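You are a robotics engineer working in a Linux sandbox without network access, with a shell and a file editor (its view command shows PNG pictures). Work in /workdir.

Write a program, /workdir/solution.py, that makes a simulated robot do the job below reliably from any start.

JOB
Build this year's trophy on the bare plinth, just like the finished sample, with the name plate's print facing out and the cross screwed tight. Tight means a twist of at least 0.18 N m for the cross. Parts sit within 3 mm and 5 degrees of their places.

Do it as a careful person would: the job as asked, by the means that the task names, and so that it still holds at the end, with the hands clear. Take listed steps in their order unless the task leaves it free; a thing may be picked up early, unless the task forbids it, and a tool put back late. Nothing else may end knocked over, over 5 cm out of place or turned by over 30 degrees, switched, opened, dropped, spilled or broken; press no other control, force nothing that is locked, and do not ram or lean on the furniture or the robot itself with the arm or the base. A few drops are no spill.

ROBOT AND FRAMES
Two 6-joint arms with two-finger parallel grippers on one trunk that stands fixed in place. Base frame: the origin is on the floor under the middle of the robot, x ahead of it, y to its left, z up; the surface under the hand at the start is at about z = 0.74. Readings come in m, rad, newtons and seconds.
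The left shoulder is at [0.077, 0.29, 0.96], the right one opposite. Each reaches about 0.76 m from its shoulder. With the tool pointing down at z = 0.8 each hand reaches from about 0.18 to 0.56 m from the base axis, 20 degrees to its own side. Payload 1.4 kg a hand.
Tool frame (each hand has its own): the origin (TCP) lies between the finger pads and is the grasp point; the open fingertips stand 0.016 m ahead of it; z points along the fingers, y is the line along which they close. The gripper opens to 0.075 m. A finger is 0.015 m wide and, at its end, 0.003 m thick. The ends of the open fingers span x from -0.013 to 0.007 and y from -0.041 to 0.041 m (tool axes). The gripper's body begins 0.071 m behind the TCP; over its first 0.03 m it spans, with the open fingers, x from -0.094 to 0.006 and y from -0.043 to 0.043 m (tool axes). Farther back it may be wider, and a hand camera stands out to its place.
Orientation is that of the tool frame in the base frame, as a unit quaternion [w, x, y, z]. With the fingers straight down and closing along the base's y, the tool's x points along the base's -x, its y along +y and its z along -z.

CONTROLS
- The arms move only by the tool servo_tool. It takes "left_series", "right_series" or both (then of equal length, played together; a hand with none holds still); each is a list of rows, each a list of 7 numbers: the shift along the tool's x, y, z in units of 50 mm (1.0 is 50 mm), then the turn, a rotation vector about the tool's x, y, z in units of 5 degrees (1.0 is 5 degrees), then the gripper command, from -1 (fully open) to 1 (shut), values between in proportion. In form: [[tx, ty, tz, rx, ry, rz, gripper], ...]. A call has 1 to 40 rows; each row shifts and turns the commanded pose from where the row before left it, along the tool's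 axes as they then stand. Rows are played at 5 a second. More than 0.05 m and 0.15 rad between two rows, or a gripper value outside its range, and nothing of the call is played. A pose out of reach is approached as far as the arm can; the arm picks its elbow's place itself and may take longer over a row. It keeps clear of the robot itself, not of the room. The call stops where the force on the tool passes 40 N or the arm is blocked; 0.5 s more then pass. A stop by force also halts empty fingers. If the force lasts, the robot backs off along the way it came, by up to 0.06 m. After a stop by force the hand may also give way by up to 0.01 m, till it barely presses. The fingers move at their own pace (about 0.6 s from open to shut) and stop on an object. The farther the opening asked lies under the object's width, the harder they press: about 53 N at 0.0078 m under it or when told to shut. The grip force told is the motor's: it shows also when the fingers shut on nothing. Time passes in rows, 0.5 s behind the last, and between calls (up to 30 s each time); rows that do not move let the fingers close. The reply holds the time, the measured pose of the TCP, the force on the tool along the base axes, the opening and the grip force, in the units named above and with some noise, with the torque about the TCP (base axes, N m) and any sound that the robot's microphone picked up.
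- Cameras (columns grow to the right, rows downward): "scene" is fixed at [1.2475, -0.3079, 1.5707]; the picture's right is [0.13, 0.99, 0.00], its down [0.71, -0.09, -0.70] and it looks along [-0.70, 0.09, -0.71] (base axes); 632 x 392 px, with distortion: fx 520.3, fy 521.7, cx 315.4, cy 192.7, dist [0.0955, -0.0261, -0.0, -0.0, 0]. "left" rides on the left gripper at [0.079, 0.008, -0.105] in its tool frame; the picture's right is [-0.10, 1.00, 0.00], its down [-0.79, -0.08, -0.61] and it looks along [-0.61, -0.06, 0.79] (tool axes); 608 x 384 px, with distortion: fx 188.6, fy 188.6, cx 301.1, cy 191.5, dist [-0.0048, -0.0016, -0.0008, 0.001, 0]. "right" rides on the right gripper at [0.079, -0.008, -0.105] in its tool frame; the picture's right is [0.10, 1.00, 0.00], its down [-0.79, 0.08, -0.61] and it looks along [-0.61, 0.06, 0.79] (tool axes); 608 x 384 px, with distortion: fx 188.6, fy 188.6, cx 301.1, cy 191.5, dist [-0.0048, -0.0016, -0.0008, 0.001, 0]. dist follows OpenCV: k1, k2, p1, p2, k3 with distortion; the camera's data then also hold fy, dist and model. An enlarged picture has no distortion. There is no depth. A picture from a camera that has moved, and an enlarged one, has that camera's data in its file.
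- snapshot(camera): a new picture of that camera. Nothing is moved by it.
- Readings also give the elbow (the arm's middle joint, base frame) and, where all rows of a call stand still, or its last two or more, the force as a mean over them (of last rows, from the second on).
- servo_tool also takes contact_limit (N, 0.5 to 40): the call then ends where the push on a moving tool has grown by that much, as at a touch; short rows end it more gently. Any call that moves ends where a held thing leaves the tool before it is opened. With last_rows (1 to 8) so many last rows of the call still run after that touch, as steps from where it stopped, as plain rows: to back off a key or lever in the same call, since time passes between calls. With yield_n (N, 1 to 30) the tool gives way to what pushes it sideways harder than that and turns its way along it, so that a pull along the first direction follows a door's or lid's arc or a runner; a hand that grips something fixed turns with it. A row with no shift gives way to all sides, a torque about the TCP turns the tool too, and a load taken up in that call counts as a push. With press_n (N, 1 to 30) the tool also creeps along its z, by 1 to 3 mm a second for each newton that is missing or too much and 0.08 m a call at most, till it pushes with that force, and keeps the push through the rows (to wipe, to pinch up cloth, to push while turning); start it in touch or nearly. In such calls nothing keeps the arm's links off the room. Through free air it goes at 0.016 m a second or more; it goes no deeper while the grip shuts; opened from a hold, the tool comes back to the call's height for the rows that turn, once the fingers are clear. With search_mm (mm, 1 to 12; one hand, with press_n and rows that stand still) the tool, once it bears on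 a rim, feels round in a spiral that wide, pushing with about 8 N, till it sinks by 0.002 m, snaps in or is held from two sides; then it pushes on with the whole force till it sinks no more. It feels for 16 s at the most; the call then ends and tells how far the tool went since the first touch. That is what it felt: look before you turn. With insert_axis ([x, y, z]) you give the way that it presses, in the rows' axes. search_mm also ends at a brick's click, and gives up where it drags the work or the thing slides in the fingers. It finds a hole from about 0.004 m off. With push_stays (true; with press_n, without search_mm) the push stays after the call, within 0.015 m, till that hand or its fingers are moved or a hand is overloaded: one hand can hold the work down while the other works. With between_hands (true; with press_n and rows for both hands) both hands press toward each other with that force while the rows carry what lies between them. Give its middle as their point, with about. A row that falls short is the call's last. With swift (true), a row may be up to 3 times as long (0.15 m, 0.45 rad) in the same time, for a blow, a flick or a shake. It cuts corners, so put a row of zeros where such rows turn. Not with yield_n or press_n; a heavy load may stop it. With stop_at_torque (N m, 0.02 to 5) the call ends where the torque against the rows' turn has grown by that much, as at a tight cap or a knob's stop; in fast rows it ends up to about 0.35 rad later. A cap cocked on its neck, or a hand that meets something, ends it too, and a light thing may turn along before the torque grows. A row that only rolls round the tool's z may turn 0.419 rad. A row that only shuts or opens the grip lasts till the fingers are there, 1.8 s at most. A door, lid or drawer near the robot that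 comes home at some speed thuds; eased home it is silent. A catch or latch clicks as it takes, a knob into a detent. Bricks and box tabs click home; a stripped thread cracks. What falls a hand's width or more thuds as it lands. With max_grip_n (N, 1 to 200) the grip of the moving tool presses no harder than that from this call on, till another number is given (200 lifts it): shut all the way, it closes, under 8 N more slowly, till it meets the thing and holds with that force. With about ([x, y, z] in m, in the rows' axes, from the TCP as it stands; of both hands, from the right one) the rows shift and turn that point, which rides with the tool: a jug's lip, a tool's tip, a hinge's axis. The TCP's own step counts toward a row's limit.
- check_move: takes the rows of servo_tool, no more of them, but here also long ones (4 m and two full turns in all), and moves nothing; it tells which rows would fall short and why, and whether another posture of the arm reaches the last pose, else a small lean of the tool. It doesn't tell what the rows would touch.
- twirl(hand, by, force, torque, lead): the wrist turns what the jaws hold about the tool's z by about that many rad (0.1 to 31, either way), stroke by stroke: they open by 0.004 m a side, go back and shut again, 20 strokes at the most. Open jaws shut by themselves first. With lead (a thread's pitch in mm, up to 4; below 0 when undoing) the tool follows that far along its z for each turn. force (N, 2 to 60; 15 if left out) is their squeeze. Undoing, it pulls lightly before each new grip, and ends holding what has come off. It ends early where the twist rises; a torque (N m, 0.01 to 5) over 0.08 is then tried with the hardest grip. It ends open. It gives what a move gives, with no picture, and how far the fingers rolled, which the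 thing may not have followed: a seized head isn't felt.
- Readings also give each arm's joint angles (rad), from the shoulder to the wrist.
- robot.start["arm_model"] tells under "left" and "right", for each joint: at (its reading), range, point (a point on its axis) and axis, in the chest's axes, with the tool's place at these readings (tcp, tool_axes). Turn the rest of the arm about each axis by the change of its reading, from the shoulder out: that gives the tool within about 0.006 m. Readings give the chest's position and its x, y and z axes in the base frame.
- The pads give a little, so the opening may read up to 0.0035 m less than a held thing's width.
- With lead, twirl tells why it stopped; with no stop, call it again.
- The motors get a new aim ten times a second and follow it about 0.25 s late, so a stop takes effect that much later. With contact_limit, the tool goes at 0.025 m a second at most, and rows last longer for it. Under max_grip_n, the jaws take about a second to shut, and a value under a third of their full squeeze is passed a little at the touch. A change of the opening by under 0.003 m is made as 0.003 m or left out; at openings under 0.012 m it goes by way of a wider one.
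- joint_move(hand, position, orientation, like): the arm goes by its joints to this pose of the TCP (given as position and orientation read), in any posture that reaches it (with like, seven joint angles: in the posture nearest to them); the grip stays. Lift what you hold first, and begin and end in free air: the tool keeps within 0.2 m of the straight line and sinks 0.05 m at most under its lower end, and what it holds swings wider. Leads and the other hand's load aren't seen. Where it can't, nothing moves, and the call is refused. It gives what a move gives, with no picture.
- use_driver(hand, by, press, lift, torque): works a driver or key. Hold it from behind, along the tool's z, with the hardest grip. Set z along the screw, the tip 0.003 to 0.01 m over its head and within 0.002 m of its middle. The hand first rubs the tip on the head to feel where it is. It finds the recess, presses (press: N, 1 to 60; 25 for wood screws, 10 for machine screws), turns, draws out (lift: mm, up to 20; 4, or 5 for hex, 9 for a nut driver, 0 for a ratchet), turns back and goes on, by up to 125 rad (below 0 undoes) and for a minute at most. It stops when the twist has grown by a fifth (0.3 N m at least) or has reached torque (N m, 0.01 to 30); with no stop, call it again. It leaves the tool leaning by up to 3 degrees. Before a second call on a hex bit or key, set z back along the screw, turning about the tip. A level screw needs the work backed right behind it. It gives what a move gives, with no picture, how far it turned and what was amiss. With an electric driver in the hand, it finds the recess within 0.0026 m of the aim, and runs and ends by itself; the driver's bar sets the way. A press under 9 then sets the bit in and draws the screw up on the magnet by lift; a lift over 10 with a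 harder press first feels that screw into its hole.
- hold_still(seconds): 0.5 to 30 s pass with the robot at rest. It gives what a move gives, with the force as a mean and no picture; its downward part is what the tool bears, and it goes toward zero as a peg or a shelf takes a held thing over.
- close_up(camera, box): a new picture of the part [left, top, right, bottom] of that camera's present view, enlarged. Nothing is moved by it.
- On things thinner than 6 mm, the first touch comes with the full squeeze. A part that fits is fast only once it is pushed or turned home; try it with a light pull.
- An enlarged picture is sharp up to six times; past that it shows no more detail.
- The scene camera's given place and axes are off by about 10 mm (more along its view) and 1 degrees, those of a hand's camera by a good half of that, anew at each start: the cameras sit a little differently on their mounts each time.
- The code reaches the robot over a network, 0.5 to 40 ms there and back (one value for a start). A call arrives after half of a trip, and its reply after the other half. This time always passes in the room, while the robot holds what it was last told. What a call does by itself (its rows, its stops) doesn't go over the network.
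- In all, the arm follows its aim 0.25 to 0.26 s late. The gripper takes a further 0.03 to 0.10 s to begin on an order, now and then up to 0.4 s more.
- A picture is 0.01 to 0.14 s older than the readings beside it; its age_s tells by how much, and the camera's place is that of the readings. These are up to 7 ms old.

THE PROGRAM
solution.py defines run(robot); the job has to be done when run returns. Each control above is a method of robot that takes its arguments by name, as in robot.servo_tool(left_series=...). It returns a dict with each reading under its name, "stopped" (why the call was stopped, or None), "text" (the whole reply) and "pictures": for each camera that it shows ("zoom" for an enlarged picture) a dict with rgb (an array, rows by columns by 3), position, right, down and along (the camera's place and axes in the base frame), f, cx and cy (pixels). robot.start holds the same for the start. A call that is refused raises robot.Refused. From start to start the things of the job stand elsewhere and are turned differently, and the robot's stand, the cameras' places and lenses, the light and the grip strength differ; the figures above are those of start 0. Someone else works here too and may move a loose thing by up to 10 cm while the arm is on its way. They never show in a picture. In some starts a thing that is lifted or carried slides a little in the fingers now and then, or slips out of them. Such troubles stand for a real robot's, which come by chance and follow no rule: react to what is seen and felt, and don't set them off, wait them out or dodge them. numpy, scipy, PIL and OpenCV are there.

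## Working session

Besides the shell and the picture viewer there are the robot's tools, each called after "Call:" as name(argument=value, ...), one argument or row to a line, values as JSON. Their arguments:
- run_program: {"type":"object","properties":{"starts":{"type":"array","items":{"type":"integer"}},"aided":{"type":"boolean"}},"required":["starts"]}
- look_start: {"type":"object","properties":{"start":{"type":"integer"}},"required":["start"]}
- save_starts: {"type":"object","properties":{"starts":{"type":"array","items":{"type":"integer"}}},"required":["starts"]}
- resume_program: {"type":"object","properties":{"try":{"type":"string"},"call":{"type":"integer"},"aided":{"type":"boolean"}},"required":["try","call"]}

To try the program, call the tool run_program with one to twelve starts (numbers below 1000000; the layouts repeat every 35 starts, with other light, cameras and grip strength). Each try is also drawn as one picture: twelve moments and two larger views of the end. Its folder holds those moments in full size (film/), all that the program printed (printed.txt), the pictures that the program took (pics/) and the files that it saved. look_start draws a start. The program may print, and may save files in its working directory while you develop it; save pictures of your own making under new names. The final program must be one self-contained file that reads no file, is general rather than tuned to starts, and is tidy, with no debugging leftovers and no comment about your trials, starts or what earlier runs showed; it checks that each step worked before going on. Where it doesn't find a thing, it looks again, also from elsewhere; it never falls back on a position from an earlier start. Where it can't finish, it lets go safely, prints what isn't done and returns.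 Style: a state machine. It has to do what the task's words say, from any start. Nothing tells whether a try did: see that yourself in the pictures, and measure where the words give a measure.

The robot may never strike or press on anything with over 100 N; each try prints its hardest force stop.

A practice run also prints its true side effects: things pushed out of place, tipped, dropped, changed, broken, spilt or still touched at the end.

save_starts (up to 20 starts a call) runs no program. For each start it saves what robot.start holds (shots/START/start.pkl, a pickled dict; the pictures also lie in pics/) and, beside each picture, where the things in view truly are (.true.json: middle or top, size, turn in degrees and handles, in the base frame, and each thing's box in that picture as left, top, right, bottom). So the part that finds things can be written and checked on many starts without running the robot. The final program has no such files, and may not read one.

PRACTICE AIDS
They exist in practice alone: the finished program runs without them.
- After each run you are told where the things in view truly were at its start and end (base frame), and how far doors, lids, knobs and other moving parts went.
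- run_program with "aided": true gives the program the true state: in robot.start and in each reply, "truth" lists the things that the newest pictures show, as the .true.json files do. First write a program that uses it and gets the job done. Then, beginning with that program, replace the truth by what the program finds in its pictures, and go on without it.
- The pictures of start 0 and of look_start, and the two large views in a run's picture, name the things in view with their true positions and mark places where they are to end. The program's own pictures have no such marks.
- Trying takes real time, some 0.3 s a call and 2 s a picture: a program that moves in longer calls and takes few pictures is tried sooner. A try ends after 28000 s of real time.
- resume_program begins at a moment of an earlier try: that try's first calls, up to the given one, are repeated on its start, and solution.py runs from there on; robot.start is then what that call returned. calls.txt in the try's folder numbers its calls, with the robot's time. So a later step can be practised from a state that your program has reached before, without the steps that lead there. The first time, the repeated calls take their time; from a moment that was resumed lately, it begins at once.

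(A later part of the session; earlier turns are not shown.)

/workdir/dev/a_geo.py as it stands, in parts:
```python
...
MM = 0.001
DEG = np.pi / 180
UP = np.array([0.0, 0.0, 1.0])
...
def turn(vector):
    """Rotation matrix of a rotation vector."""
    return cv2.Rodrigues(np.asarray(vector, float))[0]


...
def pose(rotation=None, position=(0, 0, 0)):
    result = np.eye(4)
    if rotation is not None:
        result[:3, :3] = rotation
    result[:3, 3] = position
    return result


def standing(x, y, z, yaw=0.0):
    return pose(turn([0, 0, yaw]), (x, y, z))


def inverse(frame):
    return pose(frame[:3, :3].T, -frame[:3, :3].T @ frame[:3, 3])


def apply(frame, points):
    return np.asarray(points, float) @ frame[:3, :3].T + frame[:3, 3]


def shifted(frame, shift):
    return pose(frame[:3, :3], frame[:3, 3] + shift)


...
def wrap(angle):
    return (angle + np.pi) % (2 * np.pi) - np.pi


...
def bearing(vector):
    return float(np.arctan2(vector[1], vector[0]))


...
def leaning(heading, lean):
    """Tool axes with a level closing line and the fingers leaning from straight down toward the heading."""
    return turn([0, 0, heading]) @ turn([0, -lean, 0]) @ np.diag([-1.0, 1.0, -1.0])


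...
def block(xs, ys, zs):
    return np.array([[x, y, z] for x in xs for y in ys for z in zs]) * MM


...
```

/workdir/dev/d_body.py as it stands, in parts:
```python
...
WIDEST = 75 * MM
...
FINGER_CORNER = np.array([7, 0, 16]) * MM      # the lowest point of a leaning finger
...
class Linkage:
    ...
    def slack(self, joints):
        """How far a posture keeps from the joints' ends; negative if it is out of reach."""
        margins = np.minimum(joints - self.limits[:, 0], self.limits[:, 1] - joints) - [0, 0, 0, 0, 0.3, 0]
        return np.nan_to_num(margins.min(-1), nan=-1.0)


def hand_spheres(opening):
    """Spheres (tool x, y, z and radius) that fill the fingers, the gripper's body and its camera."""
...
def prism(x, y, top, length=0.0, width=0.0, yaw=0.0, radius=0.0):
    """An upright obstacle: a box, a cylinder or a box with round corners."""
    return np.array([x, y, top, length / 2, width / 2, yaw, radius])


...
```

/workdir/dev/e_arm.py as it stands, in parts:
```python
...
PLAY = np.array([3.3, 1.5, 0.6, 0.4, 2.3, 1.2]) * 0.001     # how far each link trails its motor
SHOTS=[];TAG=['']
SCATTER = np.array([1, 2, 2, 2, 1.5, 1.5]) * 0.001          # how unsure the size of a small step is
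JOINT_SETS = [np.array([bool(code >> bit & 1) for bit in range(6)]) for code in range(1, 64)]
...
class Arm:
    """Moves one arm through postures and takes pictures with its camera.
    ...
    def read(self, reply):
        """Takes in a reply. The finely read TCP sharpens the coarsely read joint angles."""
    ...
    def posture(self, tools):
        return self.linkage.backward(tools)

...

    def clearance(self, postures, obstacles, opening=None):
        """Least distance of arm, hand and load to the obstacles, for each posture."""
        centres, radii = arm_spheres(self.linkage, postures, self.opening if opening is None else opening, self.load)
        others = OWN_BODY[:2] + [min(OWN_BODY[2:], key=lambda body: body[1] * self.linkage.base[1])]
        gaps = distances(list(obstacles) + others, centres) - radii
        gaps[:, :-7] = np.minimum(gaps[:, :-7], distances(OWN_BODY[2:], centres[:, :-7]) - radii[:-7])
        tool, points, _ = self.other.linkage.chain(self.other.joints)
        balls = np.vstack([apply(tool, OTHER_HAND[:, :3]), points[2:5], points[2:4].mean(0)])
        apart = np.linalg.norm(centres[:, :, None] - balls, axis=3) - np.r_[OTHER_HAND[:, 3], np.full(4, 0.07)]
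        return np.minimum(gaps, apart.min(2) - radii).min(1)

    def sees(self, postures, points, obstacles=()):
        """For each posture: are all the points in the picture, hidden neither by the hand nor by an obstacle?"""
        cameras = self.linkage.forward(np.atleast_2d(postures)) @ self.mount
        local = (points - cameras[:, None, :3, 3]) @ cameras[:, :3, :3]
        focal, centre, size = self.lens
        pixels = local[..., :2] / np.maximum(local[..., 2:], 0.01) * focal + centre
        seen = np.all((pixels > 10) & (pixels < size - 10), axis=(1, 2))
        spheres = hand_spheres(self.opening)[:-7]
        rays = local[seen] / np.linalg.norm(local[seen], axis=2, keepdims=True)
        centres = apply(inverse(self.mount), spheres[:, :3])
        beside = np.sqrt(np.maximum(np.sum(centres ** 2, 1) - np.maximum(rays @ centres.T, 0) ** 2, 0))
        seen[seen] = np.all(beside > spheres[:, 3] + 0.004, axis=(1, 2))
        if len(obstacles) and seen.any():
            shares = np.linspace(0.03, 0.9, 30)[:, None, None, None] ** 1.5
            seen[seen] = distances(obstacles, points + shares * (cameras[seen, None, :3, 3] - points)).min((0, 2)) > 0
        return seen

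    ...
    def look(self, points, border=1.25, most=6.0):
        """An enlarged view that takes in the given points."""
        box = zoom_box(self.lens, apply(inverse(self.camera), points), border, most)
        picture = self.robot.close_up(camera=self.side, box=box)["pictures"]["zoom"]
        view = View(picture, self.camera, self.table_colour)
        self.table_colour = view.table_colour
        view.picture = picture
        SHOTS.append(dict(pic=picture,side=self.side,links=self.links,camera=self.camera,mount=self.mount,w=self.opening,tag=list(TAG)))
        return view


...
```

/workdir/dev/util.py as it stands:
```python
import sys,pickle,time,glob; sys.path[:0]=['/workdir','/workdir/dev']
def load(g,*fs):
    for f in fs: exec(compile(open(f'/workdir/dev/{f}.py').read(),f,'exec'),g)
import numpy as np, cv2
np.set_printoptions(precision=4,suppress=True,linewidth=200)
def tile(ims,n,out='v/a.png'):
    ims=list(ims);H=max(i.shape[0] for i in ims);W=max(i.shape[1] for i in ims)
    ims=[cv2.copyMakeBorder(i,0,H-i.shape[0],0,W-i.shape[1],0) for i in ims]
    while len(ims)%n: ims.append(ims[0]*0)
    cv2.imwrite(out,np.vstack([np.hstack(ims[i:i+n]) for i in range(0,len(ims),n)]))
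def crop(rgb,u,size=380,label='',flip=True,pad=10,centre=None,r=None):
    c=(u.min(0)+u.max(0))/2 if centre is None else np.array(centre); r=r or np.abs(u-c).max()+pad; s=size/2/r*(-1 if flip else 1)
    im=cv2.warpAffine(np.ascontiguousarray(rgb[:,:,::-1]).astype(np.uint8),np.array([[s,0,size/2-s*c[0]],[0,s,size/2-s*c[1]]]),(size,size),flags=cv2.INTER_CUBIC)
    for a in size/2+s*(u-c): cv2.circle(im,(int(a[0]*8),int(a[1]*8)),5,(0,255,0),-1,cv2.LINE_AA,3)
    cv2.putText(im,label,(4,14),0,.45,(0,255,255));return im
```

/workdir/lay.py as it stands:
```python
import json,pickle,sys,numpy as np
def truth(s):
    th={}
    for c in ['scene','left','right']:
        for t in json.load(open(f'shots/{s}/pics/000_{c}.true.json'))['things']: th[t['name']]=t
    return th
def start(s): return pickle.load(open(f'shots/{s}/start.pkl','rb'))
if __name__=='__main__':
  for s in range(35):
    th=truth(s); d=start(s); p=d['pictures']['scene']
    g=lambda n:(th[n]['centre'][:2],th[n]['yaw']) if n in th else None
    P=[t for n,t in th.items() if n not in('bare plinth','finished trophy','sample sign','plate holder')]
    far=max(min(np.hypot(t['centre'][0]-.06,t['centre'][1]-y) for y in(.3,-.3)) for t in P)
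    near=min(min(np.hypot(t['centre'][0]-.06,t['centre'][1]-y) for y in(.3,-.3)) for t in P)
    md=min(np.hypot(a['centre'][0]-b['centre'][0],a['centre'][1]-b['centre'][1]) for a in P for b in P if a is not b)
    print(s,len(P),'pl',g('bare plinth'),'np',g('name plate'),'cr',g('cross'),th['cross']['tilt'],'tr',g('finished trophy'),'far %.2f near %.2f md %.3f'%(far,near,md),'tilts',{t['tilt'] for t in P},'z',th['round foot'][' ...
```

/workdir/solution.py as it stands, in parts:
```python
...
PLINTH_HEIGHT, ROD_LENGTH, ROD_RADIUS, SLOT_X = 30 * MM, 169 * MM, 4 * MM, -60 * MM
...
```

View /workdir/v/a.png

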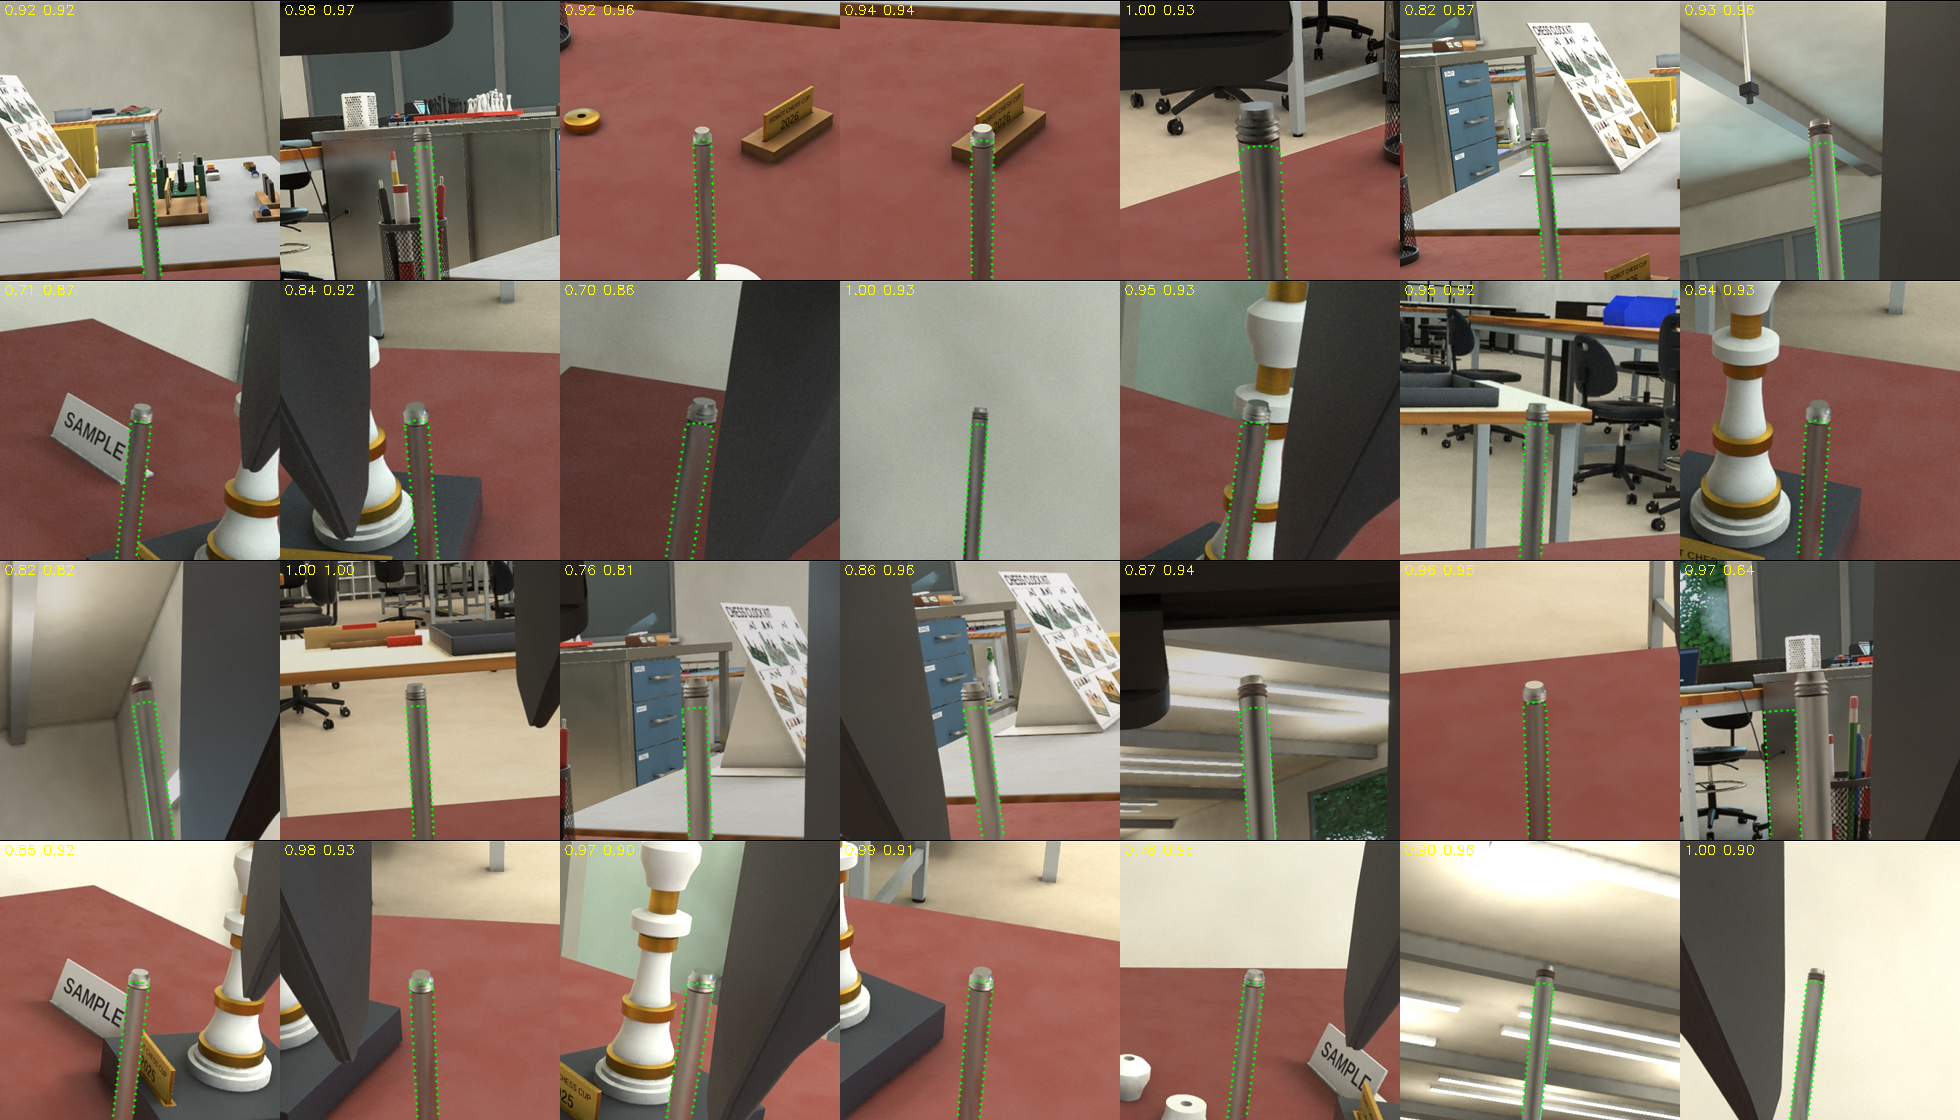

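```bash
cd /workdir; cat > dev/g_plan.py <<'E'

# ---------------------------------------------------------------- the table, and ways to take things

TABLE = 0.74
TALLEST = 0.25              # nothing on the table stands higher than this
PLINTH_POINTS = block((-73, -8, 57), (-60, 0, 60), (0,))
STACK_HEIGHTS = dict(zip(STACK, np.cumsum([0.0] + [part.height for part in STACK.values()])))
PAD_POINT = np.array([3.5, 0, 12.5]) * MM       # where the pads meet a thing, in the tool's frame
APPROACH = 0.045            # the hand comes straight down from this far above a grasp
SLOT_DEPTH = 9 * MM
CROSS_SEAT = 164 * MM       # height of the screwed-on cross above the plinth


def footprint(points):
    """The least upright box around some points."""
    (x, y), (length, width), degrees = cv2.minAreaRect(np.float32(points[:, :2]) * 1000)
    return prism(x * MM, y * MM, points[:, 2].max(), length * MM, width * MM, degrees * DEG)


def goal_on_plinth(name):
    if name == "name plate":
        return pose(None, (SLOT_X, 0, -SLOT_DEPTH))
    return pose(None, (0, 0, CROSS_SEAT if name == "cross" else STACK_HEIGHTS[name]))


class Bench:
    """What is known of the table and the things on it."""

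    def __init__(self):
        self.table = TABLE
        self.ends = -0.62, 0.52         # beyond these values of y there may be anything
        self.plinth = self.sample = None
        self.loose = {}                 # poses of the things that lie on the table
        self.built = []                 # names of the things that are in place on the plinth
        self.clutter = []

    def room(self):
        return [prism(0.5, 0, self.table, 1.4, 3.0), prism(0.5, self.ends[0] - 0.5, 2.0, 2.0, 1.0),
                prism(0.5, self.ends[1] + 0.5, 2.0, 2.0, 1.0)]

    def unknown(self):
        """The obstacles while it is not known what stands where."""
        return self.room() + [prism(0.8, 0, self.table + TALLEST, 0.9, 3.0), prism(0.5, 0, self.table + 0.06, 1.0, 3.0)]

    def things(self, without=()):
        frames = dict(self.loose, **{name: self.plinth @ goal_on_plinth(name) for name in self.built})
        found = list(self.clutter)
        for name, frame in frames.items():
            if name not in without:
                points = apply(frame, SHAPES[name].points)
                upright = name != "name plate" and name != "holder" and abs(frame[2, 2]) > 0.95
                found.append(prism(*frame[:2, 3], points[:, 2].max(), radius=SHAPES[name].radius) if upright
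                             else footprint(points))
        found.append(footprint(apply(self.plinth, PLINTH_POINTS)))
        if "rod" not in without:
            found.append(prism(*apply(self.plinth, ROD_LENGTH * UP), radius=ROD_RADIUS))
        if self.sample is not None:
            found += [footprint(apply(self.sample, PLINTH_POINTS + 0.026 * UP)),
                      prism(*apply(self.sample, 0.205 * UP), radius=0.026)]
        return found

    def obstacles(self, without=()):
        return self.room() + self.things(without)


def pinching(point, floor, heading, lean):
    """The tool's pose with its pads over a point and its lowest corner at a height."""
    axes = leaning(heading, lean)
    position = point - axes @ PAD_POINT
    position[2] = floor - (axes @ FINGER_CORNER)[2]
    return pose(axes, position)


def heading_of(tool):
    return wrap(bearing(tool[:3, 1]) - np.pi / 2)


def lean_of(tool):
    return float(np.arctan2(-tool[2, 0], -tool[2, 2]))


def grasp_choices(name, frame, outward):
    """Tool poses that take a resting thing, the opening that they need, and what each choice costs."""
    place, leans = frame[:3, 3], np.arange(-12, 58, 3) * DEG
    if name == "name plate":
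        choices = [(pinching(place, place[2] + 15 * MM, bearing(frame[:3, 0]), lean), abs(lean - 27 * DEG) * 4)
                   for lean in leans[leans > 0]]
        return choices, WIDEST
    if name == "cross":
        middle = apply(frame, 26 * MM * UP)
        return [(pinching(middle, middle[2] - 4.5 * MM, bearing(frame[:3, 2]) + way, lean), abs(lean + 6 * DEG) * 4)
                for lean in leans for way in (0, np.pi)], 0.048
    part = STACK[name]
    choices = [(pinching(place, place[2] + part.pinch, outward + aside, lean), abs(lean - 44 * DEG) * 6 + abs(aside))
               for lean in leans[leans > 0] for aside in np.arange(-75, 76, 15) * DEG]
    return choices, min(WIDEST, part.width + 0.016)


def carrying(frame, hold, heading):
    """The tool's pose that holds a thing at a pose, turned about the thing's upright to give a heading."""
    swing = heading - heading_of(frame @ inverse(hold))
    return pose(turn(swing * UP) @ frame[:3, :3], frame[:3, 3]) @ inverse(hold)


def outward_of(arm, frame):
    return bearing(frame[:3, 3] - arm.linkage.base)


def workable(arm, tools, lifts, slack=0.07):
    """For each tool pose: does the arm reach it at all these heights above it?"""
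    lifted = np.array([[shifted(tool, lift * UP) for lift in lifts] for tool in tools])
    return arm.linkage.slack(arm.posture(lifted)).min(1) > slack


def deliverable(arm, bench, name, holds):
    """For each way of holding a thing: can the arm bring it to its place on the plinth?"""
    goal = bench.plinth @ goal_on_plinth(name)
    if name == "name plate":
        return workable(arm, [goal @ inverse(hold) for hold in holds], (0, 0.05))
    tip = bench.plinth @ pose(None, ROD_LENGTH * UP)
    tools = [carrying(tip, hold, outward_of(arm, tip)) for hold in holds]
    steep = np.array([lean_of(tool) > (60 if name == "cross" else 33) * DEG for tool in tools])
    return steep & workable(arm, tools, (0.04, 0, -0.01) if name == "cross" else (0.04, 0, -0.05))


class Grasp:
    def __init__(self, arm, tool, frame, opening, cost, direct):
        self.arm, self.hold, self.opening, self.cost, self.direct = arm, inverse(tool) @ frame, opening, cost, direct


def plan_grasps(arms, bench, name, frame):
    """The ways to take a thing, the best first. Those that lead straight to its place come before all others."""
    grasps, things = [], bench.things([name]) + bench.room()[1:]
    for arm in arms:
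        choices, opening = grasp_choices(name, frame, outward_of(arm, frame))
        tools, costs = (np.array(column) for column in zip(*choices))
        keep = workable(arm, tools, (0, APPROACH))
        if not keep.any():
            continue
        tools, costs = tools[keep], costs[keep]
        postures = arm.posture(tools)
        gaps = arm.clearance(postures, things, opening, alone=True)
        above_table = arm.clearance(postures, bench.room()[:1], opening, alone=True)
        hidden = ~arm.sees(arm.posture(tools + pose(np.zeros((3, 3)), APPROACH * UP) - np.diag([0, 0, 0, 1])),
                           apply(frame, SHAPES[name].middle)[None], things, opening)
        direct = deliverable(arm, bench, name, [inverse(tool) @ frame for tool in tools])
        reach = np.linalg.norm(frame[:2, 3] - arm.linkage.base[:2])
        costs = costs + np.maximum(0.02 - gaps, 0) * 250 + 3 * hidden + 3 * reach + 20 * ~direct
        grasps += [Grasp(arm, tool, frame, opening, cost, straight)
                   for tool, cost, straight, gap, above in zip(tools, costs, direct, gaps, above_table)
                   if gap > 0.003 and above > 0.0005]
    return sorted(grasps, key=lambda grasp: grasp.cost)
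E
python3 - <<'E'
s=open('/workdir/dev/e_arm.py').read()
s=s.replace("SHOTS=[];TAG=['']\n","")
s=s.replace("        view.picture = picture\n","        note(shot=(self,picture))\n")
s=s[:s.index("        SHOTS.append")]+s[s.index("        return view\n"):]
s=s.replace("def clearance(self, postures, obstacles, opening=None):","def clearance(self, postures, obstacles, opening=None, alone=False):")
s=s.replace('''"""Least distance of arm, hand and load to the obstacles, for each posture."""''','''"""Least distance of arm, hand and load to the obstacles and (unless alone) the other arm, for each posture."""''')
s=s.replace("        tool, points, _ = self.other.linkage","        if alone:\n            return gaps.min(1)\n        tool, points, _ = self.other.linkage")
s=s.replace("def sees(self, postures, points, obstacles=()):","def sees(self, postures, points, obstacles=(), opening=None):")
s=s.replace("spheres = hand_spheres(self.opening)[:-7]","spheres = hand_spheres(self.opening if opening is None else opening)[:-7]")
open('/workdir/dev/e_arm.py','w').write(s)
E
cat > dev/t28.py <<'E'
from util import *
import lay
def note(*a,**k): pass
load(globals(),'a_geo','b_shapes','c_view','d_body','e_arm','f_find','g_plan','x_truth')
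class R: pass
for s in range(35):
    T=lay.truth(s)
    if 'bare plinth' not in T: continue
    r=R();r.start=lay.start(s);arms=[Arm(r,x) for x in('left','right')];B=Bench();fill(B,T,True);out=[]
    t0=time.time()
    for n in ['name plate',*STACK,'cross']:
        g=plan_grasps(arms,B,n,B.loose[n])
        if not g: out.append(n[:7]+':NONE')
        else:
            t=B.loose[n]@inverse(g[0].hold);out.append('%s%s%.0f'%('' if g[0].direct else '*',g[0].arm.side[0],lean_of(t)/DEG)+('(%.0f)'%(g[0].cost%20) if g[0].cost%20>4 else ''))
        del B.loose[n];B.built.append(n)
    print(s,' '.join(out),'%.1fs'%(time.time()-t0))
E
cat > dev/x_truth.py <<'E'

def true_frame(n,t,table=.74):
    x,y,z=t['centre'];yaw=t['yaw']*DEG
    if n=='cross': return standing(x,y,z+table-.74,yaw)@pose(turn([t['tilt']*DEG,0,0]))@pose(None,(0,0,-.02))
    if n=='name plate': return standing(x,y,table+.003,yaw+np.pi/2)
    if n=='holder': return standing(x,y,table,yaw+np.pi/2)
    if n in('bare plinth','finished trophy'): return standing(x,y,table+.03,yaw+np.pi/2)@pose(None,(.008,0,0))
    return standing(x,y,table)
def fill(B,T,plinth=False):
    P=true_frame('bare plinth',T['bare plinth'])
    if plinth: B.plinth=P
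    d=B.plinth[:3,3]-P[:3,3]
    for n,t in T.items():
        if n in SHAPES and n not in B.built: B.loose[n]=shifted(true_frame(n,t),d)
    if 'holder' not in B.loose and 'name plate' in T: B.loose['holder']=shifted(true_frame('holder',T['name plate']),d)
    B.sample=true_frame('finished trophy',T['finished trophy']) if 'finished trophy' in T else shifted(P,(.3,.08,0))
    B.ends=P[1,3]-.66,P[1,3]+.6
    B.clutter=[prism(P[0,3]+.225,P[1,3]+.29,.785,.04,.08),prism(P[0,3]+.37,P[1,3]-.49,.93,radius=.06)]
E
python3 dev/t28.py
```

```text
0 r27(5) r45 l42 l45 r45 r45 l42 l45 l51 l45 l-0 0.7s
1 r27(5) r42 r54 l45 r42 l45 l45 l45 r45 l45 r-6 0.9s
2 r27(5) r42 l45 l45 r45 r42 l45 l45 r45 l45 r-6 0.7s
3 r27(5) r45 r45 l45 r45 r45 r45 r36 r45 l45 *r-6 0.8s
4 r27(5) r45 l42 l45 r45 r36 l45 l45 r45 l45 *l30(4) 0.9s
5 r36(6) l45 r45 l45 l42 r45 l45(4) l45 l45 r45 r-3 1.0s
6 r27(5) r42 r42 l45 r45 r45 l45 l45 r45 l45 *r15 0.9s
7 r39(6) r45 l45 l45 l45 r54 l45 r45 r45 l45 *r3 0.7s
8 r27(5) r45 l39 l45 r45 r45 l45 r45 l45 l45 *l-6 0.9s
10 r27(5) r45 r45 l45 r45 r45 l45 l45 r45 r45 *l24 1.1s
11 r30(5) r42 l45 l45 r45 r45 l45 r45 r45 l45 r-6 1.3s
12 r27(4) r45 r45 l45 r45 r45 l45 l45 r45 l45 cross:NONE 1.3s
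13 r27(5) r42 l42 l45 l36 r45 l45 l45 r42 l45 *l0 1.2s
14 r27(4) r45 r42 l45 r45 l45(5) l45 l45 r45 l51(4) r-6 1.4s
15 r27(5) r45 r39 l45 medium :NONE r45 r45 l45 r45 l45 *r-6 1.4s
16 r27(4) r45 l42 r45 r45 r45 r45 l45 r45 r45 l-6 1.3s
17 r27(4) r42 l42 l45 r42 l57(8) r54(6) l45 l42 *l3(9) *r-6 1.4s
18 r27(5) r45 l48 l48 r45 r45 r45 l48 r45 l48 r-6 1.3s
19 r27(5) r45 l42 l45 l45 r45 l45 l45 r45 l45 l-6 1.4s
20 r27(5) r45 l45 l45 r45 r45 r45 l45 r42 l45 *r0 0.9s
21 r27(5) r45 l42 r45 r45 r45 l45 l42 l45 l45 r-9 0.8s
22 r27(5) r45 l45 l45 r45 r45 l45 r45 l45 l45 r-6 0.8s
23 r27(5) r45 l45 l45 l45 r45 l45 l42 r45 l45 *l6 1.0s
24 r27(5) r45 l45 l45 r45 r45 l45 l45 r42 l45 l-3 0.7s
25 r27(5) r45 l45 l45 r45 r45 l45 l45 r45 l45 *l42(5) 0.8s
26 r27(5) r42 l45 l45 r45 r45 l45 r45 r45 l45 *l-6 1.3s
27 r27(5) r45 l42 r51 r42 r45 l45 l45 r45 r45 r-6 1.2s
28 r27(5) l45 l42 l45 r45 r45 l42 l45 r39 l45 *r-6 1.3s
29 r42(6) r45 l45 l45 r45 r45 l45 l45 r45 l45 *r36(6) 1.1s
30 r27(5) l45 r42 r45 r45 r45 l45 l45 r45 l45 r-6(4) 1.1s
32 r27(5) r45 r45 l45 r45 r45 l45 l45 r45 l45 r-6 1.1s
33 r27(5) r45 l45 l45 l45 l36 l45 l45 r42 l45 l-3(5) 1.1s
34 r27(4) l45 l45 l45 r45 r45 l45 l45 r45 r45 r-6 1.2s
```

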